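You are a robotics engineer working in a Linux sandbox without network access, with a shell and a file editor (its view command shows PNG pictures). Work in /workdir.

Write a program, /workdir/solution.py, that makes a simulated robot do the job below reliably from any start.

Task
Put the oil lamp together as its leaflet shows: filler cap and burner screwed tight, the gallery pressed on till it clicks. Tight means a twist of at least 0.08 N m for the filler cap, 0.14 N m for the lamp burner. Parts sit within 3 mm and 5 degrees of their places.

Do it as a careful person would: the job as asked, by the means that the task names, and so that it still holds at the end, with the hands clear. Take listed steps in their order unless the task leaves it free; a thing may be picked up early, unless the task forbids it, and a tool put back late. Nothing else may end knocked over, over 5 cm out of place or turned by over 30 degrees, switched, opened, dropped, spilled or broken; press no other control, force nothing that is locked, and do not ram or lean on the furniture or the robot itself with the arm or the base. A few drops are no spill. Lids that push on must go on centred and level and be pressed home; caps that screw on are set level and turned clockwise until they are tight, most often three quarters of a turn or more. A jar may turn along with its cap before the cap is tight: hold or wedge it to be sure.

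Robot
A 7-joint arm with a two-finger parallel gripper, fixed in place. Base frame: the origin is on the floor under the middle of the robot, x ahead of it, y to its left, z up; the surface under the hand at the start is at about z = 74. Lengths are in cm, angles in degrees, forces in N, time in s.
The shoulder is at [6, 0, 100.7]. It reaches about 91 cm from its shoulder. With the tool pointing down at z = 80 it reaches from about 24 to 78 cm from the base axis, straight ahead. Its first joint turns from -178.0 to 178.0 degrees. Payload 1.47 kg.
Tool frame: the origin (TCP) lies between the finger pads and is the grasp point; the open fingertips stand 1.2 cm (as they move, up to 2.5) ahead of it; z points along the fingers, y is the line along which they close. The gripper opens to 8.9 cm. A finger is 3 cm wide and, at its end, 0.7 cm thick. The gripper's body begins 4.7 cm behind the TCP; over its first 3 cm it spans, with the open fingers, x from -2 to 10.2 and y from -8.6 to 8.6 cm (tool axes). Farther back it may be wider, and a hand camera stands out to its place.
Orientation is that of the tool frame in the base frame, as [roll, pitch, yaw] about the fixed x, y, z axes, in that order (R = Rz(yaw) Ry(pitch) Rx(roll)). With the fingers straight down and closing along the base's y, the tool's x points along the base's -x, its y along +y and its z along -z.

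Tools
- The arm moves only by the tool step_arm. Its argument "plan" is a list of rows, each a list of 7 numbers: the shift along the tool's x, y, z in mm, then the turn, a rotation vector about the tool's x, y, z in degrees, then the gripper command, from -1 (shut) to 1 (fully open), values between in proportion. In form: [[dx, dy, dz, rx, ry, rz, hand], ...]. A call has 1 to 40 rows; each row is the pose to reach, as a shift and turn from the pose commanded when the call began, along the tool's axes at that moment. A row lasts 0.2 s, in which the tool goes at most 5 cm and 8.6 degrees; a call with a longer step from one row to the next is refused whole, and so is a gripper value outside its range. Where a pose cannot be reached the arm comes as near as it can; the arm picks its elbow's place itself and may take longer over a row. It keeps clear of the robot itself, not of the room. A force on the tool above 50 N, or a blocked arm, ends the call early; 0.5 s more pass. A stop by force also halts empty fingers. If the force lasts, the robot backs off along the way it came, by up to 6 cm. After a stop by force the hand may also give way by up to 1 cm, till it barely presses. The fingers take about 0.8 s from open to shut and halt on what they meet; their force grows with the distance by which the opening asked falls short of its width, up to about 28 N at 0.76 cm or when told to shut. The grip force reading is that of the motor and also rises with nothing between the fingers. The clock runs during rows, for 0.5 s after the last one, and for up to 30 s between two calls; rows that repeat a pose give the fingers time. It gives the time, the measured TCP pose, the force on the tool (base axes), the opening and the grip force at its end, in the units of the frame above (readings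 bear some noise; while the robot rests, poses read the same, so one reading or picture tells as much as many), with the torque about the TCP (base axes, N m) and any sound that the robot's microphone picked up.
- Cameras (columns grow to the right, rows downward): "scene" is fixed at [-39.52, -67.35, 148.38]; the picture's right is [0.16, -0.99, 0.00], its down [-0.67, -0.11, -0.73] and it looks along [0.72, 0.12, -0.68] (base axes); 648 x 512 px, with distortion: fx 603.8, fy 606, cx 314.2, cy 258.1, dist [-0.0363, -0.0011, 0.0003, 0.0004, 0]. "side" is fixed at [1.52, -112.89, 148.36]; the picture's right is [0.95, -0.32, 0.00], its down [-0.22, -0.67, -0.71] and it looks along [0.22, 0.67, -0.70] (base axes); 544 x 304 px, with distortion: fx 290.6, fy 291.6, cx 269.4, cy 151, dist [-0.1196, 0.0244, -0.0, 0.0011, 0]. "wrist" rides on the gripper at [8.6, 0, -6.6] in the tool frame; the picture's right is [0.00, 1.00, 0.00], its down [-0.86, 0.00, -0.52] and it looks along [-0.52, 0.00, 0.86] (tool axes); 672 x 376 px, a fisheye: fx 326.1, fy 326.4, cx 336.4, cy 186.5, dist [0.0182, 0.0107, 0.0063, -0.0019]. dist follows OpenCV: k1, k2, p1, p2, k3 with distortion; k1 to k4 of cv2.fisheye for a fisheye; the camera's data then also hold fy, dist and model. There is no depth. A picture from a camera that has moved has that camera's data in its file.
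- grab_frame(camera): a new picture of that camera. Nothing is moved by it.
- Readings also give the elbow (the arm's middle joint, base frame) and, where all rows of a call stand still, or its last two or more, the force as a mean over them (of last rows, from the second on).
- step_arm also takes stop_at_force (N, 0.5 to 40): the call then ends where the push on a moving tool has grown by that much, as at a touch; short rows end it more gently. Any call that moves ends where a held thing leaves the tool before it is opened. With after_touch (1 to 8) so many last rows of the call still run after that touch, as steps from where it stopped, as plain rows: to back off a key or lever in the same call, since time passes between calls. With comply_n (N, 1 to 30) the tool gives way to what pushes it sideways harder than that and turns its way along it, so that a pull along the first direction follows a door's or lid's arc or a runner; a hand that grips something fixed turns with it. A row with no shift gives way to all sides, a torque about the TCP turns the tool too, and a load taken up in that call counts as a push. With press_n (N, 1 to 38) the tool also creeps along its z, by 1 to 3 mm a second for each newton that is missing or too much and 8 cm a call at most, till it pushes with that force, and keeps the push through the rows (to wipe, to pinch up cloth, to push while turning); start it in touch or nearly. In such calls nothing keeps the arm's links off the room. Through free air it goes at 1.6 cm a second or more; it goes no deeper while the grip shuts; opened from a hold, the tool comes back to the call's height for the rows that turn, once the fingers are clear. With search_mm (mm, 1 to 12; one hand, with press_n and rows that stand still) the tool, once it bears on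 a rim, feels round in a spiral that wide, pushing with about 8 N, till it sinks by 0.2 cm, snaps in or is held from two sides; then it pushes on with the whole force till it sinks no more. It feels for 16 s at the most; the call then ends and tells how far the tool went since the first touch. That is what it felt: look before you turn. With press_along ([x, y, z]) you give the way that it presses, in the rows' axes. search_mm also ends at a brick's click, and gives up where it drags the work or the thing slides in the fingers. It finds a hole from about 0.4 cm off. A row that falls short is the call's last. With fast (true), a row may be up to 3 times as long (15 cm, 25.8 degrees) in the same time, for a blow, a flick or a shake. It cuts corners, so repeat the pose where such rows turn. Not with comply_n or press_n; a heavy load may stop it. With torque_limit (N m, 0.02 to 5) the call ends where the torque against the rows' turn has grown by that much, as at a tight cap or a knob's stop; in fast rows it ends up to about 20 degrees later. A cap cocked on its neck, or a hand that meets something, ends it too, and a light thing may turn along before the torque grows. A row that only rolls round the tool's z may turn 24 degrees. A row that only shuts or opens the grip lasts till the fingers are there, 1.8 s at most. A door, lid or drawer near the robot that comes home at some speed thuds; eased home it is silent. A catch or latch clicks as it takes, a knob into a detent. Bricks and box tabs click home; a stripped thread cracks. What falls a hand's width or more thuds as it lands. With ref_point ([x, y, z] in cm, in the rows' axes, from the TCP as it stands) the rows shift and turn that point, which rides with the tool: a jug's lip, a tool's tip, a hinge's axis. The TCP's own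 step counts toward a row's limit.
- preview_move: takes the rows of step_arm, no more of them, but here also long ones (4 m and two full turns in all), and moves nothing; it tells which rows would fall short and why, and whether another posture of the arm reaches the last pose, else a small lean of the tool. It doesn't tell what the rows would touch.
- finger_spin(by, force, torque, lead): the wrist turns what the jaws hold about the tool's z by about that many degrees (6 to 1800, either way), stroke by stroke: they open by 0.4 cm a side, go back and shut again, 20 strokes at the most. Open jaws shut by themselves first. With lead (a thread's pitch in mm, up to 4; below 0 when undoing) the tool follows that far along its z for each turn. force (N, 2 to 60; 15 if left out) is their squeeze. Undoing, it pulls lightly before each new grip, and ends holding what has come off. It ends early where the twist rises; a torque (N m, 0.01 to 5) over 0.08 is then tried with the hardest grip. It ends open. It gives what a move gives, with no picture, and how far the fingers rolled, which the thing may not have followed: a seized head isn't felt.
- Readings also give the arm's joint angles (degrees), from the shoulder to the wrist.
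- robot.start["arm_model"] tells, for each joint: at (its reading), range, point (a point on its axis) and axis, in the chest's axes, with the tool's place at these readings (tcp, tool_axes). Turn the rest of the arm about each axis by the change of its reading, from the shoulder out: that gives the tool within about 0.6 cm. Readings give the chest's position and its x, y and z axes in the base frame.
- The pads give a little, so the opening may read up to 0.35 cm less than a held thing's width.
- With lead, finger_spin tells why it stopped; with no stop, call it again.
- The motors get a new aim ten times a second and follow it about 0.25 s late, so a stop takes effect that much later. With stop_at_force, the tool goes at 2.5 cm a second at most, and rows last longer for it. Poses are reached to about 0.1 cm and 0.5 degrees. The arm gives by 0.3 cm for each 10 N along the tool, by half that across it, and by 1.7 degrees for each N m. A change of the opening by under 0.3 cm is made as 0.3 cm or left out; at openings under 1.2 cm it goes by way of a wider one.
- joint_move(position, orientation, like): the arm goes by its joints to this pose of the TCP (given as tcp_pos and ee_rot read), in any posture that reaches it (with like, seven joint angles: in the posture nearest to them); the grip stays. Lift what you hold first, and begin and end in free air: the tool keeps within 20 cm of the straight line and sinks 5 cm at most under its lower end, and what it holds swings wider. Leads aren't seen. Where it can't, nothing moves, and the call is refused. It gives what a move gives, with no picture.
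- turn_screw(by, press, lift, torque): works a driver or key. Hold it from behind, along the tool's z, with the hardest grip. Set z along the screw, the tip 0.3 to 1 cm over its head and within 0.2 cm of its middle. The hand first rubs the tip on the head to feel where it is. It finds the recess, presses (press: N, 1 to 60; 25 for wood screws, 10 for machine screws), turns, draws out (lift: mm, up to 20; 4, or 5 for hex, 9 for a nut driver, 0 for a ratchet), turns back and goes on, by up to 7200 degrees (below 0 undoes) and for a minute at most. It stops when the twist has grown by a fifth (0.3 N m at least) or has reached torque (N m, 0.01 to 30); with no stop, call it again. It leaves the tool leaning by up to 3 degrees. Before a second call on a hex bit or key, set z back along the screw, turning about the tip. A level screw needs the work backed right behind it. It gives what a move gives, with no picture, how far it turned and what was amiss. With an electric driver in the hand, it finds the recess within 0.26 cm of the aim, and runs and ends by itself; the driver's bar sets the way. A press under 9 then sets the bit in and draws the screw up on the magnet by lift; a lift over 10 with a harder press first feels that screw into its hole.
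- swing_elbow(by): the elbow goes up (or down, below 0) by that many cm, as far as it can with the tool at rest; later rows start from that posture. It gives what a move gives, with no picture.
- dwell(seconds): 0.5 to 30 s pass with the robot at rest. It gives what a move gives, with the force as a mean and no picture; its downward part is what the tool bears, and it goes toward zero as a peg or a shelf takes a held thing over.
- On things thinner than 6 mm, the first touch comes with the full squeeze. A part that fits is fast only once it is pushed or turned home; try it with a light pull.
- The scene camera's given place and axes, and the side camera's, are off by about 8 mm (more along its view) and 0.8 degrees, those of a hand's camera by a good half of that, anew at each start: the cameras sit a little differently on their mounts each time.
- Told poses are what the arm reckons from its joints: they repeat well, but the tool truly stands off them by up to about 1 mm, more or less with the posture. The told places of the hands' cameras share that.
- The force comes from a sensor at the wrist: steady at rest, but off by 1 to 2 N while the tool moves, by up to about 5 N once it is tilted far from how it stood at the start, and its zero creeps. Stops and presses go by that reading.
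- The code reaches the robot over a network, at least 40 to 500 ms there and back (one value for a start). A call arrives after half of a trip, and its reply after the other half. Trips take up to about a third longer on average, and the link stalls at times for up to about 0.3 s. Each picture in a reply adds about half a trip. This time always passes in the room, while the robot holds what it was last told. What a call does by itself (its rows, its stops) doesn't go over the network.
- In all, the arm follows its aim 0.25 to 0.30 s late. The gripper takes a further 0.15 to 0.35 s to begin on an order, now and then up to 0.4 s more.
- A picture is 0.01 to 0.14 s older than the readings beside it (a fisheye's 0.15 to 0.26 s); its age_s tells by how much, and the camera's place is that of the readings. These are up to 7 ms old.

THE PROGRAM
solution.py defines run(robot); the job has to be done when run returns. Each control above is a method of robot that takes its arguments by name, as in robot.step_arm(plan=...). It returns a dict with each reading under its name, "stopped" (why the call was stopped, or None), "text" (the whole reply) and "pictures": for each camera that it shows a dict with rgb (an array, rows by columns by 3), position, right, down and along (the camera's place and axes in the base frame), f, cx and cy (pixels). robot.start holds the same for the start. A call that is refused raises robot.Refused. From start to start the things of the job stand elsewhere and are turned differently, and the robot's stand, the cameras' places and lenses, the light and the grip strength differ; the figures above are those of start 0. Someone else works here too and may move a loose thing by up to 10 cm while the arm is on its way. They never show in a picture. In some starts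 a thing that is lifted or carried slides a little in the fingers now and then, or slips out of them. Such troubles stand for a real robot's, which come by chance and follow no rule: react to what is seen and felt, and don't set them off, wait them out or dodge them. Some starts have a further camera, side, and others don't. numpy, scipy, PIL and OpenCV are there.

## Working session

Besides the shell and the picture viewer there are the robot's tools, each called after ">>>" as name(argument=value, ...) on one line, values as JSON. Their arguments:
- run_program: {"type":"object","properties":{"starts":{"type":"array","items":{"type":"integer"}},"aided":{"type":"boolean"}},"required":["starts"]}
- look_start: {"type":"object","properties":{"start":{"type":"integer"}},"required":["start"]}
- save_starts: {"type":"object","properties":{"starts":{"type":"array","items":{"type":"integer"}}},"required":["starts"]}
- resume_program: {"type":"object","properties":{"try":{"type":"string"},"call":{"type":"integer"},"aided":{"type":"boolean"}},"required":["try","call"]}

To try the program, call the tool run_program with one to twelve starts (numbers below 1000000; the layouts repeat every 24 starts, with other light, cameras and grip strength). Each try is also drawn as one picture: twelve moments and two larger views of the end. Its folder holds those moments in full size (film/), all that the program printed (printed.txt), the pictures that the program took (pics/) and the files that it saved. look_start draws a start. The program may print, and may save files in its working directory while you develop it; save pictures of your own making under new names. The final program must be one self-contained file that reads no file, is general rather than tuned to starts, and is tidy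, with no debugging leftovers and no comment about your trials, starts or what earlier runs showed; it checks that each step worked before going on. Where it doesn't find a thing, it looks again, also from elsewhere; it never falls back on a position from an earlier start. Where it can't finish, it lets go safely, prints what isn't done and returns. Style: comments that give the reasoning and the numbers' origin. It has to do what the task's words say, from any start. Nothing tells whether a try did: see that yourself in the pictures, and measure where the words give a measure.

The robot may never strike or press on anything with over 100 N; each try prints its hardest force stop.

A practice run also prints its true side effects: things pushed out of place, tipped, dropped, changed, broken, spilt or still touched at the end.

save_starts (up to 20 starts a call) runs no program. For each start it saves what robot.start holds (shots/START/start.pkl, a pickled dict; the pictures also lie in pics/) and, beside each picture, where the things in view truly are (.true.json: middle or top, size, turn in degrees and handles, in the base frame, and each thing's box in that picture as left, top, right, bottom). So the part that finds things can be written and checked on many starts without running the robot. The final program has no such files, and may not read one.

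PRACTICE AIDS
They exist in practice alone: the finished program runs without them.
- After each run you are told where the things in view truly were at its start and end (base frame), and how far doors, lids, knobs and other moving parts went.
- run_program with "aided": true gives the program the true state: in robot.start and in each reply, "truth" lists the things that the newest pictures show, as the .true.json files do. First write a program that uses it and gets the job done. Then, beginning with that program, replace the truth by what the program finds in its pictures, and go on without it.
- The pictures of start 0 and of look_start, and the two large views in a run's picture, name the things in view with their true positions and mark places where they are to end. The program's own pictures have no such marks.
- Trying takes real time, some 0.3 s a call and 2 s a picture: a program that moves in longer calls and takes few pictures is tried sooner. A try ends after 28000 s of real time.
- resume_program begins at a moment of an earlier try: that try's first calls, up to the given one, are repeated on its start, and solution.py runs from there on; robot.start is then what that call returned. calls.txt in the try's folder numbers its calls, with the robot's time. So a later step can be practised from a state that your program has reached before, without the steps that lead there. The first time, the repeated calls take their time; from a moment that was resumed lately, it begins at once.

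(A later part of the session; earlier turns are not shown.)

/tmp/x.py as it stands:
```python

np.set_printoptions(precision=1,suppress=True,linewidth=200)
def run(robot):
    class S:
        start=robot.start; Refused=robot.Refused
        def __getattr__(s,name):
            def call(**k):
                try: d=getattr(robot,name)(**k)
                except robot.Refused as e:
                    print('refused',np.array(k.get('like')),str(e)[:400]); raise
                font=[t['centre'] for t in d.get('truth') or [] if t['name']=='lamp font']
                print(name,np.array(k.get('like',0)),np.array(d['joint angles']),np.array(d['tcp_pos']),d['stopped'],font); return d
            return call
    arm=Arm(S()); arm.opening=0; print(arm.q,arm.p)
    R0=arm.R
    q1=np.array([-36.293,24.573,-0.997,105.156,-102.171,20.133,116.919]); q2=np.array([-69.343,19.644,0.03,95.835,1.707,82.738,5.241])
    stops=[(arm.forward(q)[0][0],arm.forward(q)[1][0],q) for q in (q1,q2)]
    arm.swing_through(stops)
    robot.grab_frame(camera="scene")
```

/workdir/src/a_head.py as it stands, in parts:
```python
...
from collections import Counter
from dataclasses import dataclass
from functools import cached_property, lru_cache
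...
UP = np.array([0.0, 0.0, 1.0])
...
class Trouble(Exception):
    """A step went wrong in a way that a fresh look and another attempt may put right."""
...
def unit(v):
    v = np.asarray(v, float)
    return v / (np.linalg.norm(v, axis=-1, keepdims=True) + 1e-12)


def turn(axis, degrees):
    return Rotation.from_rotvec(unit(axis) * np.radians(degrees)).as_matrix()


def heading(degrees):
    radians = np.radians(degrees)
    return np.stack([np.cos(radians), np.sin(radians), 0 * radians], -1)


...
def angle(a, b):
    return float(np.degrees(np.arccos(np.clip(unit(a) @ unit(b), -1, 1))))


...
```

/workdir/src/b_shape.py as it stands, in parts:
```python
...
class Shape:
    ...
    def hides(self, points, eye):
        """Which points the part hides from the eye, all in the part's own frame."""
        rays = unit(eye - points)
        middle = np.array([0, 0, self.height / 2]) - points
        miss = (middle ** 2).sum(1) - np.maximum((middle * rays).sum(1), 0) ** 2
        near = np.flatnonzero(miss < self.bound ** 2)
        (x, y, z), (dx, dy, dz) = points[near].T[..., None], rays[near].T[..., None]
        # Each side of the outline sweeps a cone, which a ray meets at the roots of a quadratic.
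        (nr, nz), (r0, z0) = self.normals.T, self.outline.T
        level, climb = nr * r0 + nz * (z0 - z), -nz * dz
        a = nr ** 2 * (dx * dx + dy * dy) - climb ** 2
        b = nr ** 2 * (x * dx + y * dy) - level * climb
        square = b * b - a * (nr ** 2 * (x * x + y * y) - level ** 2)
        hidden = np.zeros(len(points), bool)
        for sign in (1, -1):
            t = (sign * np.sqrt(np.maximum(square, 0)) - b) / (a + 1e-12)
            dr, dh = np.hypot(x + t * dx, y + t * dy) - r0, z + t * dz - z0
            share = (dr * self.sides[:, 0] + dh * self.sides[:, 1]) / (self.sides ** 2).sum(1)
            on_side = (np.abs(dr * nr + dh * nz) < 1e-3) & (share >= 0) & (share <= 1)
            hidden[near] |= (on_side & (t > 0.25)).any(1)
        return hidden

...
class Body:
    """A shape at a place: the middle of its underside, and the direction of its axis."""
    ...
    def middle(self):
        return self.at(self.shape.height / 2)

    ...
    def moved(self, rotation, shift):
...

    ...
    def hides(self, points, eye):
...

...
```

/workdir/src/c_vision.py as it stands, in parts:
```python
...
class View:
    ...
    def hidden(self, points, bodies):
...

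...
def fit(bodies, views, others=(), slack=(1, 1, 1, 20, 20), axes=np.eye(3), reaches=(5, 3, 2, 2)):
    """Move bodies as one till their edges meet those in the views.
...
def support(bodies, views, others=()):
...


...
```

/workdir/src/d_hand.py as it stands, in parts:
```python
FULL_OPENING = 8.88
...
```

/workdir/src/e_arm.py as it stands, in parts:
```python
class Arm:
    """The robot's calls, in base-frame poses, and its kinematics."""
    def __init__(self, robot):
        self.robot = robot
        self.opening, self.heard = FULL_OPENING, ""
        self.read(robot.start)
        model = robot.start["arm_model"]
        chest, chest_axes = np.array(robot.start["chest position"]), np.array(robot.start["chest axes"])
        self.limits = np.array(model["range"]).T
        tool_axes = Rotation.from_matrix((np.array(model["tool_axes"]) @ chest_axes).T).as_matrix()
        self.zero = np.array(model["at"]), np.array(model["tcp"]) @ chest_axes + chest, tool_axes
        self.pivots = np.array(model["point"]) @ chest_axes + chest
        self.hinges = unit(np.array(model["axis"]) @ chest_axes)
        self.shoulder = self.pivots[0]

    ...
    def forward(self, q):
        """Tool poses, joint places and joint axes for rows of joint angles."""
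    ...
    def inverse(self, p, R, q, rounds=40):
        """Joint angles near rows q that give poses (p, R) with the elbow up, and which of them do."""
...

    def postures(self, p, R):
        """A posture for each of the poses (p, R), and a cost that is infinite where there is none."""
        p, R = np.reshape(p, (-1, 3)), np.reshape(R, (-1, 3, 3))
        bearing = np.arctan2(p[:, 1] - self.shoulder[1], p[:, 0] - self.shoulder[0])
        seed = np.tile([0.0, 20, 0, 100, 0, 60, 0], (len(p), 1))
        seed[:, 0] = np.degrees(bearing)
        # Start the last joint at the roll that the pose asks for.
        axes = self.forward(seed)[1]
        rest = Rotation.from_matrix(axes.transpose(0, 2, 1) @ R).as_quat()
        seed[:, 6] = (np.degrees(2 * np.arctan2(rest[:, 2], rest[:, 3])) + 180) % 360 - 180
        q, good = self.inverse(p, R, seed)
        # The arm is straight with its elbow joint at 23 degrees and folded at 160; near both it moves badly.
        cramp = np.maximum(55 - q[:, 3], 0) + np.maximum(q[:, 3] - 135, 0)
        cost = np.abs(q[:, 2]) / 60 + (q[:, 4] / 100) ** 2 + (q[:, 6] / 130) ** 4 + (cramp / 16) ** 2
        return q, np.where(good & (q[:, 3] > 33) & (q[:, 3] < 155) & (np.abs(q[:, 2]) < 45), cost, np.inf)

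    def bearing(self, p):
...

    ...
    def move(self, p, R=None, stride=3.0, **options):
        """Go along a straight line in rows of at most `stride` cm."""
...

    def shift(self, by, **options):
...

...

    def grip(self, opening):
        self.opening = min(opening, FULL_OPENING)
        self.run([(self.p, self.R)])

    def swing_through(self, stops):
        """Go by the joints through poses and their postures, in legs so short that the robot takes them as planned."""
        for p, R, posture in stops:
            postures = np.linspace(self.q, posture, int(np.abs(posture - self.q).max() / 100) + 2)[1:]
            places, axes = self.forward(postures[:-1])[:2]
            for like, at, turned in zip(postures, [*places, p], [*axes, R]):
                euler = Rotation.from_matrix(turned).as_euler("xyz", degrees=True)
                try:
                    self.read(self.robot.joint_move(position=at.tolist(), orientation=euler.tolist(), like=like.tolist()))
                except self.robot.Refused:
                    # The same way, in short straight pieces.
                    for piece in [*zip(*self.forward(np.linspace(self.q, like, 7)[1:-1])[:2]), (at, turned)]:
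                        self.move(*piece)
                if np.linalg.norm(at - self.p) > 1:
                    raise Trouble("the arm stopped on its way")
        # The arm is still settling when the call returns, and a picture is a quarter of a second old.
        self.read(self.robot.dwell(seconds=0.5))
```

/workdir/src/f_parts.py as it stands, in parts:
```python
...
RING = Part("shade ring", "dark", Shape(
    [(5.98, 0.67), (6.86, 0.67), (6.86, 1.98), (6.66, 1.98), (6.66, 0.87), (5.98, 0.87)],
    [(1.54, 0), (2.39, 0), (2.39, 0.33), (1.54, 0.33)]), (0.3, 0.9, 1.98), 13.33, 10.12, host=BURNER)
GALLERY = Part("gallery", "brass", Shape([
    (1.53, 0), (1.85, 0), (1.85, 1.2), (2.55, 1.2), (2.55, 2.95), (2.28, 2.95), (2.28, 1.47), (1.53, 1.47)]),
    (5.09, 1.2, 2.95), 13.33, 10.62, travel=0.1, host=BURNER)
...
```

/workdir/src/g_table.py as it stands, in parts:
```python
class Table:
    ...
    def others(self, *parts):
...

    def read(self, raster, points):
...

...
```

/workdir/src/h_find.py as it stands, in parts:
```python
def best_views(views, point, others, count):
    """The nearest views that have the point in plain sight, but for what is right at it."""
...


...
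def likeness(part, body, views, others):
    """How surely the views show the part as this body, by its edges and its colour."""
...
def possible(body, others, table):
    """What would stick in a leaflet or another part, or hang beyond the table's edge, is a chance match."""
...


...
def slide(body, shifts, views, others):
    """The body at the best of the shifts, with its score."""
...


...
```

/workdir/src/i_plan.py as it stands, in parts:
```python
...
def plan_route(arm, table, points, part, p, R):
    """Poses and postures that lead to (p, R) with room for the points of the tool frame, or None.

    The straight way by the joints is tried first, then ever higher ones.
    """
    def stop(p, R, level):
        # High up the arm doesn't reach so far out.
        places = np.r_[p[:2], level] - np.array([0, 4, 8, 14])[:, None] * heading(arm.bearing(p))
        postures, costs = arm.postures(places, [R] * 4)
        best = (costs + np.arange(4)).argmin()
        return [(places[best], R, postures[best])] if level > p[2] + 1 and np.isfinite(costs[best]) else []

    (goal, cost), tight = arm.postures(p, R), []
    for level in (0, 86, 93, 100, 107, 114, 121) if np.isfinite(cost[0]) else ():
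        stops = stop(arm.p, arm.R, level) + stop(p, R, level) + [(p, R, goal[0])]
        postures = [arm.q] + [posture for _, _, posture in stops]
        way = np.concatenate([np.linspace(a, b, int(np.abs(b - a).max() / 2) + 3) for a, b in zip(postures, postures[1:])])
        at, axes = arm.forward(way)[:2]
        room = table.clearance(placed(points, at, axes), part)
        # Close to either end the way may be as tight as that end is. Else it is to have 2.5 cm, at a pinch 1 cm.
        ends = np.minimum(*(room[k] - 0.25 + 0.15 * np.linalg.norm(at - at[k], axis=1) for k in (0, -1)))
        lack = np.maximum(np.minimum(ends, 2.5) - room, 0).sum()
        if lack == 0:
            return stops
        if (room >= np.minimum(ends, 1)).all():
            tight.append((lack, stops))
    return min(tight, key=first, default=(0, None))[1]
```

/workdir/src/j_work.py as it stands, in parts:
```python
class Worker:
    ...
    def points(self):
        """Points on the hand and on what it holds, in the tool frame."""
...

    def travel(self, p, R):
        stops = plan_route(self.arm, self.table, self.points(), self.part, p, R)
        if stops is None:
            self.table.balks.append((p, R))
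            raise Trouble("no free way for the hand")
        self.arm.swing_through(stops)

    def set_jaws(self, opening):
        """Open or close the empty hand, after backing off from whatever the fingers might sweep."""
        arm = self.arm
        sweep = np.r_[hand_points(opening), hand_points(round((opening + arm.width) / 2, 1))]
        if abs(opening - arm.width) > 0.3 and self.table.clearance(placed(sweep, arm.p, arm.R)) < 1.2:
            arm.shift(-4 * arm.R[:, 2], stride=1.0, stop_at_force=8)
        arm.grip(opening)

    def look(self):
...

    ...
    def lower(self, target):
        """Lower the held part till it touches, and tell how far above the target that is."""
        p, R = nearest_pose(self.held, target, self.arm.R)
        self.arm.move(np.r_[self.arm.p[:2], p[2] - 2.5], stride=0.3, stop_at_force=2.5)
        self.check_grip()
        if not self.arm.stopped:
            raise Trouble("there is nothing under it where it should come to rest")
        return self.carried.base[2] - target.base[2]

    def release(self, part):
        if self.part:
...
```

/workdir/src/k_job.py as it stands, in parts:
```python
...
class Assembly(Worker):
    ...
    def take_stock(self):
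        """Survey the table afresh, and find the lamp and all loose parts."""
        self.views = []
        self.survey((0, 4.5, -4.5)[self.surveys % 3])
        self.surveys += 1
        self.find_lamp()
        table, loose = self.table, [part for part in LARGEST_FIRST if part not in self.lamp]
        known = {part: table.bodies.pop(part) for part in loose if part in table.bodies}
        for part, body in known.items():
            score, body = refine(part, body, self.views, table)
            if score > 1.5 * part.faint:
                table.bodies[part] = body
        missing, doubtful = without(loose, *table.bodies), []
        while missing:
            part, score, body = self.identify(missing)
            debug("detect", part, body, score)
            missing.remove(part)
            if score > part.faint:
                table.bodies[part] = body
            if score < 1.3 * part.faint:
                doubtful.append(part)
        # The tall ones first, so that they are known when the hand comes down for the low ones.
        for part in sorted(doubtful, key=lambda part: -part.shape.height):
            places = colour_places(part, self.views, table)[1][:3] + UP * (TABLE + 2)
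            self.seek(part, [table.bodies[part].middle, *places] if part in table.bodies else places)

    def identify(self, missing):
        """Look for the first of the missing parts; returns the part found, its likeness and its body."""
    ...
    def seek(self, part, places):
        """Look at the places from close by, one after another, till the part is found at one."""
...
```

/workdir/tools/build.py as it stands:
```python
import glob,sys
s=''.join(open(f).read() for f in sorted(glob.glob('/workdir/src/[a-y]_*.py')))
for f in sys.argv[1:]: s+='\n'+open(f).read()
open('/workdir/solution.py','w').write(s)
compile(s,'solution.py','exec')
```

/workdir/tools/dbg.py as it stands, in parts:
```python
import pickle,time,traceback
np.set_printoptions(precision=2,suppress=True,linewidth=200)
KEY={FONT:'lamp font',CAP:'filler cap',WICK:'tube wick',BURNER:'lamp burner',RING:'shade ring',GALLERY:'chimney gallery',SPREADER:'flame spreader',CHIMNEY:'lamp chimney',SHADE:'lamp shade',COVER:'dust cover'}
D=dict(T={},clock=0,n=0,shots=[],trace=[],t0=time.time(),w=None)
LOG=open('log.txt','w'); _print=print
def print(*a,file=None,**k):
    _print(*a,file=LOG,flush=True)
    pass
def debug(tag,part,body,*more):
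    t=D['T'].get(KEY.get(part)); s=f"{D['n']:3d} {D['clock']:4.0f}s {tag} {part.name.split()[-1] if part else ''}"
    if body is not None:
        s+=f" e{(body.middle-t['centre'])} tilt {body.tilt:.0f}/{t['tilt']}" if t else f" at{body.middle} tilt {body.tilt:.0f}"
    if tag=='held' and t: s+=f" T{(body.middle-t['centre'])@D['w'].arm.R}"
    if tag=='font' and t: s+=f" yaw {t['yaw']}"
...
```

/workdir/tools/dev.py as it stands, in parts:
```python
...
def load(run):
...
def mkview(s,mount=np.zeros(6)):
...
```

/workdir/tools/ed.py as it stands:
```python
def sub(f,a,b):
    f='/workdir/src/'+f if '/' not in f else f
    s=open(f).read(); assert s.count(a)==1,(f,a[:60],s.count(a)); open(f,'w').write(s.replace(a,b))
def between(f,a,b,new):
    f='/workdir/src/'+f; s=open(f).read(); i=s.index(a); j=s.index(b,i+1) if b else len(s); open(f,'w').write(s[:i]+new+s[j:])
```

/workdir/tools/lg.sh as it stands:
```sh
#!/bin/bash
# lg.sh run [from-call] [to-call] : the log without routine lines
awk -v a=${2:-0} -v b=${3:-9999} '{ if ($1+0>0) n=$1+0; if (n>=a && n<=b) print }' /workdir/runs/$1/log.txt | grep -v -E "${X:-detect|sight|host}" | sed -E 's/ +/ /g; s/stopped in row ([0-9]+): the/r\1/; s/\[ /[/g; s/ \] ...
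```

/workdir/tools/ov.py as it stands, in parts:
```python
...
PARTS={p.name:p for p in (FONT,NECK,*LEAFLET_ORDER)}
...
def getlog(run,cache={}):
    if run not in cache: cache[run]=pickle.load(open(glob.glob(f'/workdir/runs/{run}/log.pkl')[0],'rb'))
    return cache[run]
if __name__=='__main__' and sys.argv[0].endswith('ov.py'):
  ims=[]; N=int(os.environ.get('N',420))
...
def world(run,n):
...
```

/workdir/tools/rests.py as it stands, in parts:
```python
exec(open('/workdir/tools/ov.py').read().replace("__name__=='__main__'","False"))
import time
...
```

```bash
cd /workdir; python3 tools/build.py tools/dbg.py; X="detect" tools/lg.sh 038_start132 40 130 | cut -c1-140; echo; X="detect|sight|host" tools/lg.sh 038_start133 295 315| cut -c1-140; echo; X="detect|sight|host" tools/lg.sh 038_start139 205 275| cut -c1-140; echo;  X="detect|sight" tools/lg.sh 038_start129 400 440| grep -E "shade|ring" | cut -c1-140
```

```text
 46 70s font font e[-0.01 -0.05 -0.03] tilt 0/0 yaw -81.0 0.31 [-0.3 -0.09 -0.54 0.01 0. 0.]
 46 70s neck True 0.31
 46 70s font font e[-0.01 -0.05 -0.03] tilt 0/0 yaw -81.0 -80.65
 46 70s plan cap True 0.00 [-0.4 0. 2.7] 0.00
 51 109s hover cap e[-0.01 0.06 0.] tilt 0/0 0.32
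 54 116s grip cap 2.15
 56 118s held cap e[0.01 -0.01 -0.04] tilt 0/0 T[0.01 0.01 0.04] 0.37 [0.03 -0.03 0.] 0.16
 61 126s held cap e[0.02 -0.21 0.07] tilt 0/0 T[0.21 0.04 -0.07] 0.28 [0.21 0.03 0.] 0.08
 61 126s sight font e[0.02 -0.05 -0.03] tilt 0/0 0.35 [0.04 -0. -0.]
 61 126s host neck at[69.09 -26.22 82.55] tilt 0 0.07 [0. 0. 0.]
 64 131s held cap e[0.07 -0.21 0.08] tilt 0/0 T[0.22 -0.02 -0.08] 0.30 [-0.06 0.01 0.] 0.06
 64 131s sight font e[0.01 -0.03 -0.03] tilt 0/0 0.36 [-0.01 0.02 -0.]
 64 131s host neck at[69.03 -26.21 82.55] tilt 0 0.10 [-0.05 -0.01 0.]
 66 134s lower cap e[0.03 -0.13 -0.01] tilt 0/0 0.04 [0.4 -3.3 -4.8] r4 force on
 69 138s sight font e[0.02 -0.07 -0.03] tilt 0/0 0.35 [-0.09 -0.04 -0.]
 69 138s host neck at[68.95 -26.25 82.55] tilt 0 0.00 [0. 0. 0.]
 69 138s sits cap e[0.56 3.17 8.14] tilt 0/90 0.03 [0.02 0.02 -0.21] 0.12 1
 85 164s sight font e[-0.08 -0.08 -0.03] tilt 0/0 0.32 [-0.1 -0.01 -0.]
 85 164s host neck at[68.84 -26.26 82.55] tilt 0 0.00 [0. 0. 0.]
 85 164s sits cap e[0.65 2.74 9.67] tilt 0/90 0.02 [0.01 -0. 1.32] 0.10 3
filler cap: it doesn't sit in its place
116 209s sight font e[-0.04 -0.09 -0.03] tilt 0/0 0.34 [0.04 -0.01 -0.]
129 232s sight font e[-0.08 -0.12 -0.03] tilt 0/0 0.33 [-0.04 -0.02 -0.]
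129 232s neck True 0.28
129 232s font font e[-0.08 -0.12 -0.03] tilt 0/0 yaw -82.0 -82.15

310 595s inspect gallery e[0.08 0.01 -0.02] tilt 180/180 0.41
310 595s plan gallery False 140.00 [-0.53 0. 0.46] 40.00
314 630s hover gallery e[0.08 0.01 -0.02] tilt 180/180 0.00
gallery: it is no longer where it was seen

206 367s held ring e[0.07 -0.07 0.26] tilt 1/2 T[0.05 0.08 -0.26] 0.22 [0.05 0.13 0.] 1.05
211 375s held ring e[-0.12 0.18 -0.11] tilt 12/8 T[-0.16 -0.15 0.11] 0.12 [-0.17 0.01 1.29] 11.79
213 377s held ring e[0.12 0.08 -0.84] tilt 8/12 T[-0.07 -0.11 0.85] 0.17 [0.06 0.01 0.73] 7.52
215 384s lower ring e[0.06 -0.05 -1.99] tilt 0/2 -1.90 [-0.3 -0.2 0.4] r21 force o
shade ring: it has gone past its place
218 389s held ring e[0.06 0.11 -0.99] tilt 1/7 T[-0.02 -0.11 0.99] 0.12 [-0.01 -0.03 -0.] 0.69
223 396s held ring e[0.04 0.17 -0.93] tilt 1/8 T[-0.01 -0.17 0.93] 0.16 [0.04 -0.03 0.] 0.56
268 461s plan ring True 0.00 [0. 6.77 3.69] 0.00
273 471s hover ring e[0.05 0.06 0.09] tilt 0/0 0.33

401 818s held shade e[-0.3 -0.04 0.65] tilt 1/3 T[0.44 0.12 -0.56] 0.17 [-0.02 -0.01 -0.04] 0.60
403 821s lower shade e[-0.3 -0.06 0.69] tilt 0/3 1.53 [-1.9 0.3 2.] r2 force on
405 823s held shade e[-0.11 -0.04 0.04] tilt 3/3 T[-0.01 0.07 -0.1] 0.29 [-0.47 -0.06 0.48] 3.02
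407 827s lower shade e[-0.08 -0.02 0.02] tilt 1/1 0.95 [-2.4 0.2 0.7] r4 force on
409 828s held shade e[0.02 -0.03 0.02] tilt 1/1 T[0.03 0.02 0.02] 0.30 [0.03 -0.03 0.05] 0.32
411 833s lower shade e[-0.02 0.02 -0.01] tilt 0/0 0.02 [-1.6 -0.2 1.3] r7 force on
414 837s host ring e[0.01 -0.04 0.01] tilt 0/0 0.25 [0.01 0.03 -0.]
414 837s sits shade e[-0.03 0.06 -0.07] tilt 0/0 0.34 [-0.03 -0.09 -0.03] 0.06 1
```

```bash
cd /workdir; python3 - <<'EOF'
import glob,re,numpy as np
n=0;tot=0
for f in sorted(glob.glob('runs/03[4-8]*/calls.txt')):
    c=''.join({'joint_move':'J','step_arm':'s','dwell':'d','grab_frame':'g'}.get(l.split()[-1],'?') for l in open(f) if l.strip())
    tot+=c.count('J'); k=[m.start() for m in re.finditer(r'Js{6}[Jd]|s{6}d',c)]
    if k: print(f.split('/')[1],k)
print(tot)
for f in sorted(glob.glob('runs/03[4-8]*/log.txt')):
    for l in open(f):
        m=re.match(r' +jm \[([^\]]*)\] \[([^\]]*)\] None',l)
        if m:
            a,b=(np.array(x.split(),float) for x in m.groups()); n+=1
            if abs(a-b).max()>40: print(f.split('/')[1],a.round(),b.round())
print(n)
EOF
```

```text
034_start48 [135]
035_start105 [558]
035_start96 [319]
037_start120 [317]
037_start124 [319]
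037_start129 [363]
037_start134 [291]
037_start137 [406]
038_start124 [320]
4288
5
```

```bash
cd /workdir; export OMP_NUM_THREADS=1 OPENBLAS_NUM_THREADS=1; sed -n '64,70p' runs/038_start132/calls.txt; python3 - <<'EOF'
exec(open('/workdir/tools/ov.py').read().replace("__name__=='__main__'","False"))
L=getlog('038_start132')
for s in L['shots']:
    if 50<s['n']<170 and 'flame spreader' in s['truth'] or 55<s['n']<72: print(s['n'],s['p'],s['w'],{k[-6:]:(v['centre'],v['tilt']) for k,v in s['truth'].items() if k in('filler cap','flame spreader')}) if s['n']<90 or s['n']%7==0 else 0
EOF
C=2 python3 tools/ov.py 038_start132:61:f 038_start132:64:f 038_start132:69:f 038_start133:314:f
```

```text
64 130.9 s grab_frame
65 132.6 s step_arm
66 134.3 s step_arm
67 135.8 s step_arm
68 137.9 s step_arm
69 138.3 s grab_frame
70 140.5 s step_arm
51 [62.06 16.74 82.69] 3.47 {'reader': ([55.1, 7.0, 75.8], 77), 'er cap': ([61.7, 16.7, 75.9], 0)}
56 [62.11 16.78 81.72] 2.15 {'reader': ([55.1, 7.0, 75.8], 77), 'er cap': ([61.7, 16.8, 79.9], 0)}
61 [ 69.16 -26.59  87.24] 2.11 {'reader': ([55.1, 7.0, 75.8], 77), 'er cap': ([69.1, -26.2, 85.3], 0)}
64 [ 69.14 -26.45  86.55] 2.11 {'reader': ([55.1, 7.0, 75.8], 77), 'er cap': ([69.0, -26.0, 84.6], 0)}
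69 [ 69.08 -26.38  90.78] 3.47 {'reader': ([55.1, 7.0, 75.8], 77), 'er cap': ([68.4, -29.4, 75.1], 90)}
74 [ 69.36 -24.47  94.88] 8.89 {'reader': ([55.1, 7.0, 75.8], 77), 'er cap': ([68.2, -29.0, 75.1], 90)}
80 [ 60.93 -22.92  91.38] 8.89 {'reader': ([55.1, 7.0, 75.8], 77), 'er cap': ([68.2, -29.0, 75.1], 90)}
85 [ 67.96 -27.8   94.86] 8.89 {'reader': ([55.1, 7.0, 75.8], 77), 'er cap': ([68.2, -29.0, 75.1], 90)}
98 [ 43.2  -25.25 101.84] 8.89 {'reader': ([55.1, 7.0, 75.8], 77), 'er cap': ([68.2, -29.0, 75.1], 90)}
140 [ 61.4 -25.8  91.1] 8.89 {'reader': ([55.1, 7.0, 75.8], 77), 'er cap': ([68.2, -29.0, 75.1], 90)}
154 [ 68.39 -28.28  89.79] 8.89 {'reader': ([55.1, 7.0, 75.8], 77), 'er cap': ([68.2, -29.0, 75.1], 90)}
```

View /workdir/v/a.png

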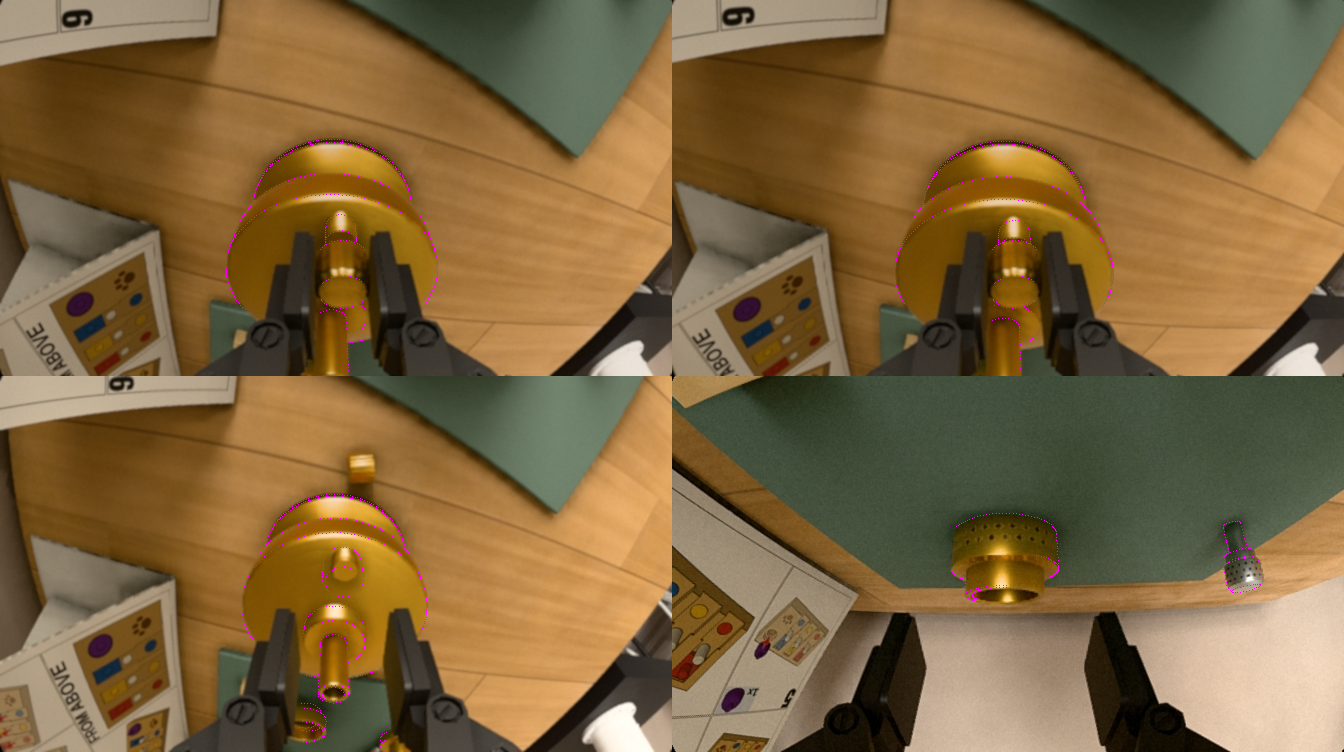

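```bash
cd /workdir; export OMP_NUM_THREADS=1 OPENBLAS_NUM_THREADS=1; python3 - <<'EOF'
exec(open('/workdir/tools/ov.py').read().replace("__name__=='__main__'","False"))
w,s=world('038_start133',314); t=w.table; v=mkview(s,w.mount); b=t.bodies[GALLERY]; o=t.others(GALLERY)
print(b.base,b.axis,len(best_views([v],b.middle,o,6)),possible(b,o,t),support([b],[v],o),likeness(GALLERY,b,[v],o))
print([(p.name,bool(x.hides(b.middle[None],v.eye)[0])) for p,x in t.bodies.items()], v.eye)
EOF
```

```text
[ 59.375 -36.593  77.951] [ 0. -0. -1.] 0 True 0.3758736753379219 0.3758736753379219
[('font', False), ('filler neck', False), ('shade ring', True), ('wick', False), ('filler cap', False), ('burner', False), ('shade', False), ('dust cover', False), ('flame spreader', False), ('chimney', False), ('gallery', True)] [ 49.001 -47.154  81.372]
```

```bash
cd /workdir; cat > /tmp/e.py <<'EOF'
exec(open('/workdir/tools/ed.py').read())
f='b_shape.py'
sub(f,'''            hidden[near] |= (on_side & (t > 0.25)).any(1)
''','''            hidden[near] |= (on_side & (t > 0.25) & (t < np.linalg.norm(eye - points[near], axis=1)[:, None])).any(1)
''')
f='e_arm.py'
sub(f,'''        self.opening, self.heard = FULL_OPENING, ""
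''','''        self.opening, self.heard = FULL_OPENING, ""
        self.bumped = False  # whether it has run into something, so that the table may not be as it was seen
''')
between(f,'    def postures(','        q, good = self.inverse','''    def usual_postures(self, p, R):
        """Rough postures for rows of poses: turned toward them, the last joint at the roll that they ask for."""
        q = np.tile([0.0, 20, 0, 100, 0, 60, 0], (len(p), 1))
        q[:, 0] = [self.bearing(place) for place in p]
        rest = Rotation.from_matrix(self.forward(q)[1].transpose(0, 2, 1) @ R).as_quat()
        q[:, 6] = (np.degrees(2 * np.arctan2(rest[:, 2], rest[:, 3])) + 180) % 360 - 180
        return q

    def postures(self, p, R, near=None):
        """A posture for each of the poses (p, R), near the given ones, and a cost that is infinite where there is none."""
        p, R = np.reshape(p, (-1, 3)), np.reshape(R, (-1, 3, 3))
''')
sub(f,'q, good = self.inverse(p, R, seed)','q, good = self.inverse(p, R, self.usual_postures(p, R) if near is None else near)')
between(f,'    def swing_through(',None,'''    def swing_to(self, p, R, like):
        """Go by the joints to a pose and its posture; if that is refused or risky, feel along the same way in straight pieces."""
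        if not self.bumped:
            with suppress(self.robot.Refused):
                euler = Rotation.from_matrix(R).as_euler("xyz", degrees=True)
                self.read(self.robot.joint_move(position=p.tolist(), orientation=euler.tolist(), like=like.tolist()))
                return
        for piece in [*zip(*self.forward(np.linspace(self.q, like, 7)[1:-1])[:2]), (p, R)]:
            self.move(*piece, stop_at_force=12)
            if "force" in self.stopped or "left the tool" in self.stopped:
                return

    def swing_through(self, stops):
        """Go through poses and their postures, in legs so short that the robot takes them as planned.

        Returns False if the arm comes out in another posture: from there the rest of the way is unchecked.
        """
        planned = self.q
        for p, R, posture in stops:
            postures = np.linspace(self.q, posture, int(np.abs(posture - self.q).max() / 100) + 2)[1:]
            places, axes = self.forward(postures[:-1])[:2]
            for like, at, turned in zip(postures, [*places, p], [*axes, R]):
                if np.abs(self.q - planned).max() > 15:
                    return False
                self.swing_to(at, turned, like)
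                planned = like
                if np.linalg.norm(at - self.p) > 1:
                    self.bumped |= "force" in self.stopped
                    raise Trouble("the arm stopped on its way")
        # The arm is still settling when the call returns, and a picture is a quarter of a second old.
        self.read(self.robot.dwell(seconds=0.5))
        return True
''')
sub('a_head.py','from dataclasses','from contextlib import suppress\nfrom dataclasses')
f='i_plan.py'
between(f,'    def stop(p, R, level):','    (goal, cost), tight','''    def stop(p, R, level, below):
        # High up the arm doesn't reach so far out. Where it can, it keeps the posture that it has below.
        inward = np.array([0, 4, 8, 14] * 2)
        places = np.r_[p[:2], level] - inward[:, None] * heading(arm.bearing(p))
        postures, costs = arm.postures(places, [R] * 8, np.r_[[below] * 4, arm.usual_postures(places[4:], R)])
        best = (costs + inward / 4 + np.abs(postures - below).max(1) / 60).argmin()
        return [(places[best], R, postures[best])] if level > p[2] + 1 and np.isfinite(costs[best]) else []

''')
sub(f,'stop(arm.p, arm.R, level) + stop(p, R, level) +','stop(arm.p, arm.R, level, arm.q) + stop(p, R, level, goal[0]) +')
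f='j_work.py'
between(f,'    def travel(','    def set_jaws(','''    def reach(self, p, R):
        """Go to the pose if there is a free way, and tell whether there was."""
        for _ in range(4):
            stops = plan_route(self.arm, self.table, self.points(), self.part, p, R)
            if not stops or self.arm.swing_through(stops):
                return bool(stops)
        return False

    def travel(self, p, R):
        if not self.reach(p, R):
            self.table.balks.append((p, R))
            raise Trouble("no free way for the hand")

''')
sub(f,'''                stops = plan_route(self.arm, self.table, self.points(), self.part, p, R)
                if not stops:
                    break
                self.arm.swing_through(stops)
                return self.look()
''','''                return self.look() if self.reach(p, R) else None
''')
sub('k_job.py','''            self.seek(part, [table.bodies[part].middle, *places] if part in table.bodies else places)
''','''            self.seek(part, [table.bodies[part].middle, *places] if part in table.bodies else places)
        self.arm.bumped = False
''')
open('/tmp/x.py','w').write('''
np.set_printoptions(precision=2,suppress=True,linewidth=200)
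def run(robot):
    arm=Arm(robot); arm.opening=0
    def show(tag):
        d=robot.grab_frame(camera="wrist"); print(tag,arm.p,arm.force,arm.width,arm.stopped[:40],[(t['centre'],t['tilt']) for t in d['truth'] if t['name']=='filler cap'])
    show('start'); arm.read(robot.dwell(seconds=0.5)); show('dwell')
    arm.run([(arm.p,arm.R)]*5,comply_n=1); show('comply')
    arm.run([(arm.p,arm.R)]*5,comply_n=1,press_n=2); show('press')
    arm.grip(3.47); show('open')
    arm.shift(5*UP,stride=1.0); show('up')
''')
EOF
python3 /tmp/e.py && python3 tools/build.py /tmp/x.py
```

```text
(no output)
```

>>> resume_program(try="038_start132", call=66, aided=true)

```text
start 132: the program ran to its end; ended at 147 s after 11 calls; force stops 0; side effects: none; picture: runs/040_start132/film.png
truly, at the start (base frame, cm): lamp font middle [68.3, -21.5, 80.8], turned -81.0 degrees; tube wick middle [52.9, 11.5, 77.0], turned -87.0 degrees; shade ring middle [73.0, 14.7, 75.9], turned 7.0 degrees; flame spreader middle [57.2, 13.8, 76.7], turned -62.0 degrees; lamp chimney middle [54.2, -57.5, 82.2], turned 98.0 degrees; lamp shade middle [67.1, -46.1, 79.5], turned 174.0 degrees; dust cover middle [54.6, -47.1, 76.4], turned -51.0 degrees; filler cap middle [61.7, 16.7, 75.9], turned -79.0 degrees; lamp burner middle [52.7, 2.7, 77.3], turned 83.0 degrees; chimney gallery middle [66.4, -0.8, 76.5], turned 42.0 degrees; burner board middle [64.5, 5.9, 75.3], turned -90.0 degrees
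truly, at the end (base frame, cm): lamp font middle [68.2, -21.5, 80.8], turned -82.0 degrees; tube wick middle [52.9, 11.5, 77.0], turned -87.0 degrees; shade ring middle [73.0, 14.7, 75.9], turned 7.0 degrees; flame spreader middle [55.1, 7.0, 75.8], turned -30.0 degrees; lamp chimney middle [54.2, -57.5, 82.2], turned 98.0 degrees; lamp shade middle [67.1, -46.1, 79.5], turned 174.0 degrees; dust cover middle [54.6, -47.1, 76.4], turned -51.0 degrees; filler cap middle [77.0, -35.0, 74.9], turned 98.0 degrees; lamp burner middle [52.7, 2.7, 77.3], turned 83.0 degrees; chimney gallery middle [66.4, -0.8, 76.5], turned 42.0 degrees; shade board middle [60.4, -48.0, 74.5], turned -102.0 degrees; oil lamp leaflet middle [90.1, -52.4, 87.3], turned -85.0 degrees; burner board middle [64.5, 5.9, 75.3], turned -90.0 degrees; treat puzzle leaflet middle [91.9, 5.0, 87.3], turned -90.0 degrees
start [ 68.9  -26.57  85.37] [ 0.4 -3.3 -4.8] 2.11 stopped in row 4: the force on the tool  [([69.0, -25.9, 84.0], 0)]
dwell [ 69.08 -26.36  85.9 ] [-0.6  0.   2.8] 2.11  [([69.0, -25.9, 84.0], 0)]
comply [ 69.08 -26.36  85.9 ] [-0.7 -0.2  2.8] 2.11  [([69.0, -26.0, 84.0], 0)]
press [ 69.07 -26.35  85.9 ] [ 0.4 -0.5  0.9] 2.11  [([69.0, -25.9, 84.0], 0)]
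open [ 69.14 -26.41  85.92] [ 0.3 -0.7  0.3] 3.47  [([69.5, -25.5, 83.4], 55)]
up [ 69.13 -26.4   90.87] [ 0.1 -0.2  0. ] 3.47  [([77.0, -35.0, 74.9], 180)]
```

```bash
cd /workdir; cat > /tmp/e.py <<'EOF'
exec(open('/workdir/tools/ed.py').read())
f='e_arm.py'
sub(f,'''        self.read(self.robot.dwell(seconds=0.5))
        return True
''','''        self.rest()
        return True
''')
sub(f,'''    def grip(self, opening):''','''    def rest(self):
        self.read(self.robot.dwell(seconds=0.5))

    def grip(self, opening):''')
sub('j_work.py','''should come to rest")
''','''should come to rest")
        # The arm may still be springing back from the touch, by several mm.
        self.arm.rest()
''')
EOF
python3 /tmp/e.py; python3 tools/build.py tools/dbg.py; cat > tools/nl.py <<'EOF'
import glob,re,sys,collections
S=collections.defaultdict(list)
for f in sorted(glob.glob('/workdir/runs/0*/log.txt')):
    if f.split('/')[-2][:3]<sys.argv[1]: continue
    cur=None;n=0
    for l in open(f):
        m=re.match(r' *\d+ +\d+s (plan|lower) (\w+)',l)
        if m and m[1]=='plan':
            if n: S[cur].append((n,f.split('/')[-2]))
            cur,n=m[2],0
        elif m: n+=1
    if n: S[cur].append((n,f.split('/')[-2]))
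for k,v in S.items(): print(k,sorted(collections.Counter(n for n,_ in v).items()),[r for n,r in v if n>3])
EOF
python3 tools/nl.py 034
```

```text
cap [(1, 39), (2, 1)] []
wick [(1, 38)] []
burner [(1, 36), (2, 2)] []
ring [(1, 32), (2, 4), (3, 4), (4, 1)] ['037_start131']
gallery [(1, 37)] []
spreader [(1, 35), (14, 2)] ['037_start124', '037_start129']
chimney [(1, 32), (2, 1), (4, 1), (9, 1), (14, 1)] ['034_start48', '037_start129', '038_start129']
shade [(1, 24), (2, 6), (4, 3), (12, 1), (14, 1)] ['034_start48', '034_start51', '035_start105', '038_start129', '038_start130']
cover [(1, 27), (2, 2), (3, 3), (5, 1), (7, 1)] ['037_start127', '037_start137']
```

```bash
cd /workdir; for r in 037_start129:chimney 038_start129:chimney 037_start137:cover 037_start127:cover 038_start130:shade; do echo == $r; p=${r#*:}; grep -E "(held|lower|ease|hover) $p|host (gallery|chimney|ring)" runs/${r%:*}/log.txt | awk -v p="hover $p" '$0~p{on=1} on' | sed -E 's/ +/ /g; s/stopped in.*//; s/\[ /[/g; s/ \]/]/g' | head -16 | cut -c1-110; done
```

```text
== 037_start129:chimney
445 838s hover chimney e[0.03 0. 0.05] tilt 0/0 0.14
450 847s held chimney e[0.1 -0. 0.04] tilt 0/0 T[0.09 -0.06 -0.01] 0.15 [0.01 0.01 0.] 0.35
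455 856s held chimney e[0.04 0.04 0.01] tilt 0/0 T[0.03 -0.05 -0.] 0.24 [0.02 -0.01 0.01] 0.21
455 856s host gallery e[-0.02 0.12 -0.01] tilt 0/0 0.24 [0. 0.02 -0.]
458 861s held chimney e[0.08 -0.01 0.02] tilt 1/1 T[0.08 -0.02 0.01] 0.27 [0.02 0.01 0.01] 0.64
458 861s host gallery e[-0.15 0.13 -0.01] tilt 0/0 0.25 [-0.04 -0.01 0.]
460 864s lower chimney e[0.09 0.05 0.02] tilt 0/0 1.50 [-1.7 -0.3 1.4] 
462 866s held chimney e[0.03 -0.05 -0.03] tilt 0/0 T[0.03 0.04 0.04] 0.24 [-0.02 0.02 -0.01] 0.14
462 866s host gallery e[-0.13 0.12 -0.01] tilt 0/0 0.25 [0.01 0.01 -0.]
464 870s lower chimney e[0.06 0.01 0.03] tilt 0/0 1.51 [-1.5 -0.6 1.2] 
466 871s held chimney e[0.07 -0. 0.08] tilt 0/0 T[0.09 -0.02 -0.06] 0.24 [-0.02 -0. -0.01] 0.18
466 871s host gallery e[-0.15 0.12 -0.01] tilt 0/0 0.25 [-0.01 0. 0.]
468 875s lower chimney e[0.07 -0.01 0.03] tilt 0/0 1.51 [-1.3 -0.3 1.5] 
470 877s held chimney e[0.05 -0.01 0.] tilt 0/0 T[0.05 0. 0.01] 0.24 [-0.02 -0. -0.01] 0.03
470 877s host gallery e[-0.13 0.16 -0.01] tilt 0/0 0.24 [0.01 0.01 -0.]
472 880s lower chimney e[0.01 -0.02 0.03] tilt 0/0 1.52 [-1.4 -0.8 1.2] 
== 038_start129:chimney
336 677s hover chimney e[-0.02 0.05 0.05] tilt 0/0 0.14
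341 686s held chimney e[0.02 -0.02 -0.01] tilt 0/0 T[0.03 -0.01 0.02] 0.17 [0.01 0.03 0.] 0.27
346 693s held chimney e[0.09 0.01 -0.07] tilt 0/0 T[0.06 -0.03 0.09] 0.24 [0.05 -0.01 0.02] 0.21
346 693s host gallery e[-0.03 0.08 -0.01] tilt 0/0 0.24 [0.01 0.05 -0.]
349 697s held chimney e[0.1 0.03 -0.03] tilt 0/0 T[0.07 -0.05 0.06] 0.27 [0. 0.03 0.] 0.17
349 697s host gallery e[-0.16 0.08 -0.01] tilt 0/0 0.26 [-0.03 -0. 0.]
351 701s lower chimney e[0.09 -0.02 0.] tilt 0/0 1.48 [-1.2 0.2 0.7] 
353 703s held chimney e[0.08 -0.02 -0.05] tilt 0/0 T[0.06 0. 0.07] 0.24 [-0.01 0. -0.] 0.28
353 703s host gallery e[-0.15 0.12 -0.01] tilt 0/0 0.20 [0.01 0.02 0.]
355 706s lower chimney e[0.03 -0.04 -0.01] tilt 0/0 1.47 [-1.5 -0.1 1.] 
357 708s held chimney e[0.1 0.03 0.01] tilt 0/0 T[0.08 -0.05 0.02] 0.25 [0.01 -0.02 0.] 0.12
357 708s host gallery e[-0.2 0.12 -0.01] tilt 0/0 0.25 [-0.03 -0.01 0.]
359 712s lower chimney e[0.1 0.02 -0.02] tilt 0/0 1.46 [-1.1 -0.1 1.] 
361 713s held chimney e[0.07 0.02 -0.03] tilt 0/0 T[0.05 -0.04 0.05] 0.24 [0.02 -0.01 0.] 0.11
361 713s host gallery e[-0.15 0.11 -0.01] tilt 0/0 0.22 [0.02 0. -0.]
363 718s lower chimney e[0.13 -0.03 0.01] tilt 0/0 -0.01 [-0.9 -0.7 0.8] 
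== 037_start137:cover
482 829s hover cover e[0.01 -0.01 -0.] tilt 0/0 0.38
487 836s held cover e[-0.07 0.02 -0.] tilt 2/0 T[-0.06 0.03 0.] 0.42 [-0.08 -0.03 0.] 1.57
492 843s held cover e[-0.13 -0.03 -0.] tilt 2/2 T[-0.13 0.03 -0.] 0.31 [-0.03 0.03 -0.] 2.48
492 843s host chimney e[0.08 -0.03 0.02] tilt 0/0 0.21 [0.02 -0.03 0.]
495 846s held cover e[-0.08 0.04 -0.06] tilt 0/4 T[-0.08 -0.04 0.06] 0.31 [-0.01 -0.06 -0.] 0.49
495 846s host chimney e[0.12 0. 0.02] tilt 0/0 0.20 [0.02 -0.01 0.]
497 849s lower cover e[-0.14 -0. -0.01] tilt 0/5 0.64 [1.5 1.2 0.1] 
499 850s held cover e[-0.08 0.08 -0.06] tilt 0/5 T[-0.09 -0.08 0.06] 0.30 [0.02 0.01 0.] 0.14
499 850s host chimney e[0.13 -0.02 0.02] tilt 0/0 0.21 [0.02 -0.01 0.]
501 853s lower cover e[-0.15 0.06 -0.01] tilt 0/5 0.64 [1.3 1.3 0.] 
503 854s held cover e[-0.09 0.06 -0.04] tilt 1/5 T[-0.09 -0.06 0.04] 0.30 [-0.02 0.04 -0.] 0.66
503 854s host chimney e[0.14 -0.02 0.02] tilt 0/0 0.21 [0.02 -0.01 0.]
505 857s lower cover e[-0.17 -0. -0.05] tilt 0/5 0.60 [1.4 1.2 -0.1] 
507 858s held cover e[-0.1 0.01 0.02] tilt 0/5 T[-0.1 -0.01 -0.03] 0.30 [0.03 -0.02 0.] 0.69
507 858s host chimney e[0.17 -0.03 0.02] tilt 0/0 0.22 [0.01 -0.01 0.]
509 861s lower cover e[-0.09 0.06 -0.01] tilt 0/6 0.64 [1. 1.2 0.] 
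== 037_start127:cover
402 671s hover cover e[0.03 0.02 0.04] tilt 28/29 0.27
407 677s held cover e[0.07 0.04 0.] tilt 29/29 T[-0.08 -0.02 0.01] 0.37 [-0.06 -0.01 -0.] 3.30
412 683s held cover e[0. 0.13 0.02] tilt 2/4 T[-0.11 -0.07 -0.02] 0.32 [-0. 0. 0.] 1.88
412 683s host chimney e[0.06 -0.11 0.02] tilt 0/0 0.17 [0.05 -0.01 -0.]
415 685s held cover e[0.02 0.09 0.03] tilt 1/6 T[-0.07 -0.06 -0.04] 0.31 [0.03 0. 0.] 0.78
415 685s host chimney e[0.07 -0.13 0.02] tilt 0/0 0.19 [0. -0.02 -0.]
417 688s lower cover e[-0.05 0.07 0.04] tilt 0/5 0.69 [-0.5 0.7 1.] 
419 690s held cover e[-0.06 0.1 0.05] tilt 1/5 T[-0.12 -0. -0.06] 0.31 [-0.01 -0.03 0.] 0.94
419 690s host chimney e[0.09 -0.13 0.02] tilt 0/0 0.18 [0.01 -0.03 -0.]
421 692s lower cover e[0.04 0.14 0.02] tilt 0/7 0.57 [-0.6 0.3 0.4] 
423 694s held cover e[-0.06 0.11 0.02] tilt 1/7 T[-0.13 -0. -0.03] 0.29 [0.01 -0.01 0.] 0.81
423 694s host chimney e[0.12 -0.13 0.02] tilt 0/0 0.20 [-0. -0.01 0.]
425 696s lower cover e[0.04 0.09 0.02] tilt 0/6 0.57 [-0.7 0. 0.] 
427 698s held cover e[-0.01 0.03 0.06] tilt 0/6 T[-0.03 -0.01 -0.06] 0.30 [0. 0.01 0.] 0.75
427 698s host chimney e[0.12 -0.19 0.02] tilt 0/0 0.20 [0. -0.02 -0.]
429 701s lower cover e[0.03 0.07 -0.03] tilt 0/6 0.62 [-0.7 0.4 0.7] 
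== 038_start130:shade
333 582s hover shade e[0.06 0.03 -0.] tilt 0/0 0.45
338 589s held shade e[-0.03 0.04 -0.06] tilt 1/0 T[-0.08 -0.02 -0.01] 0.33 [-0.02 0.01 -0.04] 0.55
343 598s held shade e[-0.01 0.29 0.35] tilt 1/1 T[0.31 -0.29 -0.17] 0.14 [-0.02 0.04 -0.05] 1.25
343 598s host ring e[0.1 0. 0.01] tilt 0/0 0.34 [0.04 0.01 0.]
346 606s held shade e[-0. 0.06 -0.05] tilt 2/2 T[-0.05 -0.06 0.02] 0.26 [0.02 -0.06 0.04] 1.26
348 609s lower shade e[0.01 -0.02 -0.03] tilt 0/0 0.81 [0.7 -0.1 -0.4] 
350 611s held shade e[-0.06 -0. -0.03] tilt 0/0 T[-0.05 0. -0.04] 0.25 [-0.01 -0.01 -0.01] 0.14
352 613s lower shade e[0.01 0.04 0.02] tilt 0/0 0.85 [1.1 -0.2 -0.3] 
354 615s held shade e[-0.06 0.02 -0.02] tilt 0/0 T[-0.04 -0.02 -0.04] 0.24 [0.01 0. 0.02] 0.07
356 617s lower shade e[-0.04 0.03 0.04] tilt 0/1 0.87 [0.5 -0.2 1.4] 
358 619s held shade e[0.01 -0. 0.06] tilt 1/1 T[0.05 0. -0.02] 0.24 [-0.01 -0. -0.01] 0.17
360 622s lower shade e[-0.06 -0.01 -0.07] tilt 0/0 -0.04 [1.6 0.1 1.3] 
363 625s host ring e[0.02 0.05 0.01] tilt 0/0 0.27 [0.04 0.02 -0.]
381 656s host chimney e[-0.01 0.01 0.02] tilt 0/0 0.18 [0.03 0.02 -0.]
384 659s host chimney e[-0.01 -0.01 0.02] tilt 0/0 0.19 [0.03 0. -0.]
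389 666s host chimney e[-0.03 0. 0.02] tilt 0/0 0.13 [0.02 0. 0.]
```

```bash
cd /workdir; export OMP_NUM_THREADS=1 OPENBLAS_NUM_THREADS=1; cat > tools/held.py <<'EOF'
exec(open('/workdir/tools/ov.py').read().replace("__name__=='__main__'","False"))
import collections
KEY={'filler cap':'filler cap','wick':'tube wick','burner':'lamp burner','shade ring':'shade ring','gallery':'chimney gallery','flame spreader':'flame spreader','chimney':'lamp chimney','shade':'lamp shade','dust cover':'dust cover'}
def track(body,R,view,others,slack):
    down = unit(R[:, 1] * R[2, 1] - UP)
    axes = np.c_[np.cross(R[:, 1], down), R[:, 1], down]
    def fitted(start, slack):
        found = fit([start], [view], others, slack, axes, (4, 3, 2, 2))[0]
        return support([found], [view], others), found
    res=[fitted(body,s) for s in slack]
    if body.shape.clear: return [r[1] for r in res]
    shifts = np.stack(np.meshgrid([-0.2, 0, 0.2], 0, np.arange(0, 1.6, 0.1)), -1).reshape(-1, 3) @ axes.T
    swivels = [turn(R[:, 1], degrees) for degrees in range(-28, 29, 4)]
    found = [slide(body.moved(swivel, body.middle - swivel @ body.middle), shifts, [view], others) for swivel in swivels]
    slid = max((fitted(start, (0.01, 0.06, 0.2, 1.5, 5)) for _, start in sorted(found, key=first)[-3:]), key=first)
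    return [slid[1] if slid[0] > (1.3 if np.linalg.norm(st.middle - body.middle) < 0.22 else 0.95) * sc else st for sc,st in res]
SL=[(0.2,0.06,0.01,1.5,4),(0.08,0.06,0.01,1.5,4),(0.08,0.06,0.08,1.5,4),(0.08,0.06,0.05,1,1.5),(0.04,0.04,0.08,0.7,1.5),(0.001,0.001,0.001,0.01,0.01)]
out=[]
runs=sorted(r.split('/')[-2] for r in glob.glob('/workdir/runs/03[578]_*/log.pkl'))[int(sys.argv[1])::2]
for run in runs:
    L=pickle.load(open(f'/workdir/runs/{run}/log.pkl','rb')); hover=None
    for s in L['shots']:
        for tag,name,b,ax in s['marks']:
            if tag=='hover': hover=Body(PARTS[name].shape,b,ax); anchor=None; k=0
            if tag=='held' and name in KEY and KEY[name] in s['truth']:
                part=PARTS[name]; R,p=s['R'],s['p']
                if anchor is None:
                    f=hover.moved(R.T,-R.T@(p-4*UP)); axis=f.axis*[1,0,1]; h=np.mean(part.grip[1:])
                    y=0 if part is not RING else np.sign(f.base[1])*6.77
                    anchor=Body(part.shape,f.at(h)*[1,0,1]+[0,y,0]-unit(axis)*h,axis)
                k+=1
                if k>6: continue
                v=mkview(s,L['mount']); others=[Body(PARTS[n].shape,*x) for n,x in s['bodies'].items() if n!=name]
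                start=anchor.moved(R,p); res=track(start,R,v,others,SL); t=s['truth'][KEY[name]]
                out.append((run,s['n'],name,k,[(x.middle-t['centre'],x.tilt-t['tilt']) for x in [Body(part.shape,b,ax),start,*res]],hover.tilt))
                x=res[2]
                if np.linalg.norm(x.middle-start.middle)>0.25 or angle(x.axis,start.axis)>6: anchor=x.moved(R.T,-R.T@p)
pickle.dump(out,open(f'/tmp/held{sys.argv[1]}.pkl','wb'))
EOF
(python3 tools/held.py 0 > /tmp/h0.txt 2>&1 &); time python3 tools/held.py 1; sleep 20; cat /tmp/h0.txt; ls /tmp/held*
```

```text
/tmp/held0.pkl
/tmp/held1.pkl
real	1m50.929s
user	1m47.994s
sys	0m0.950s
```

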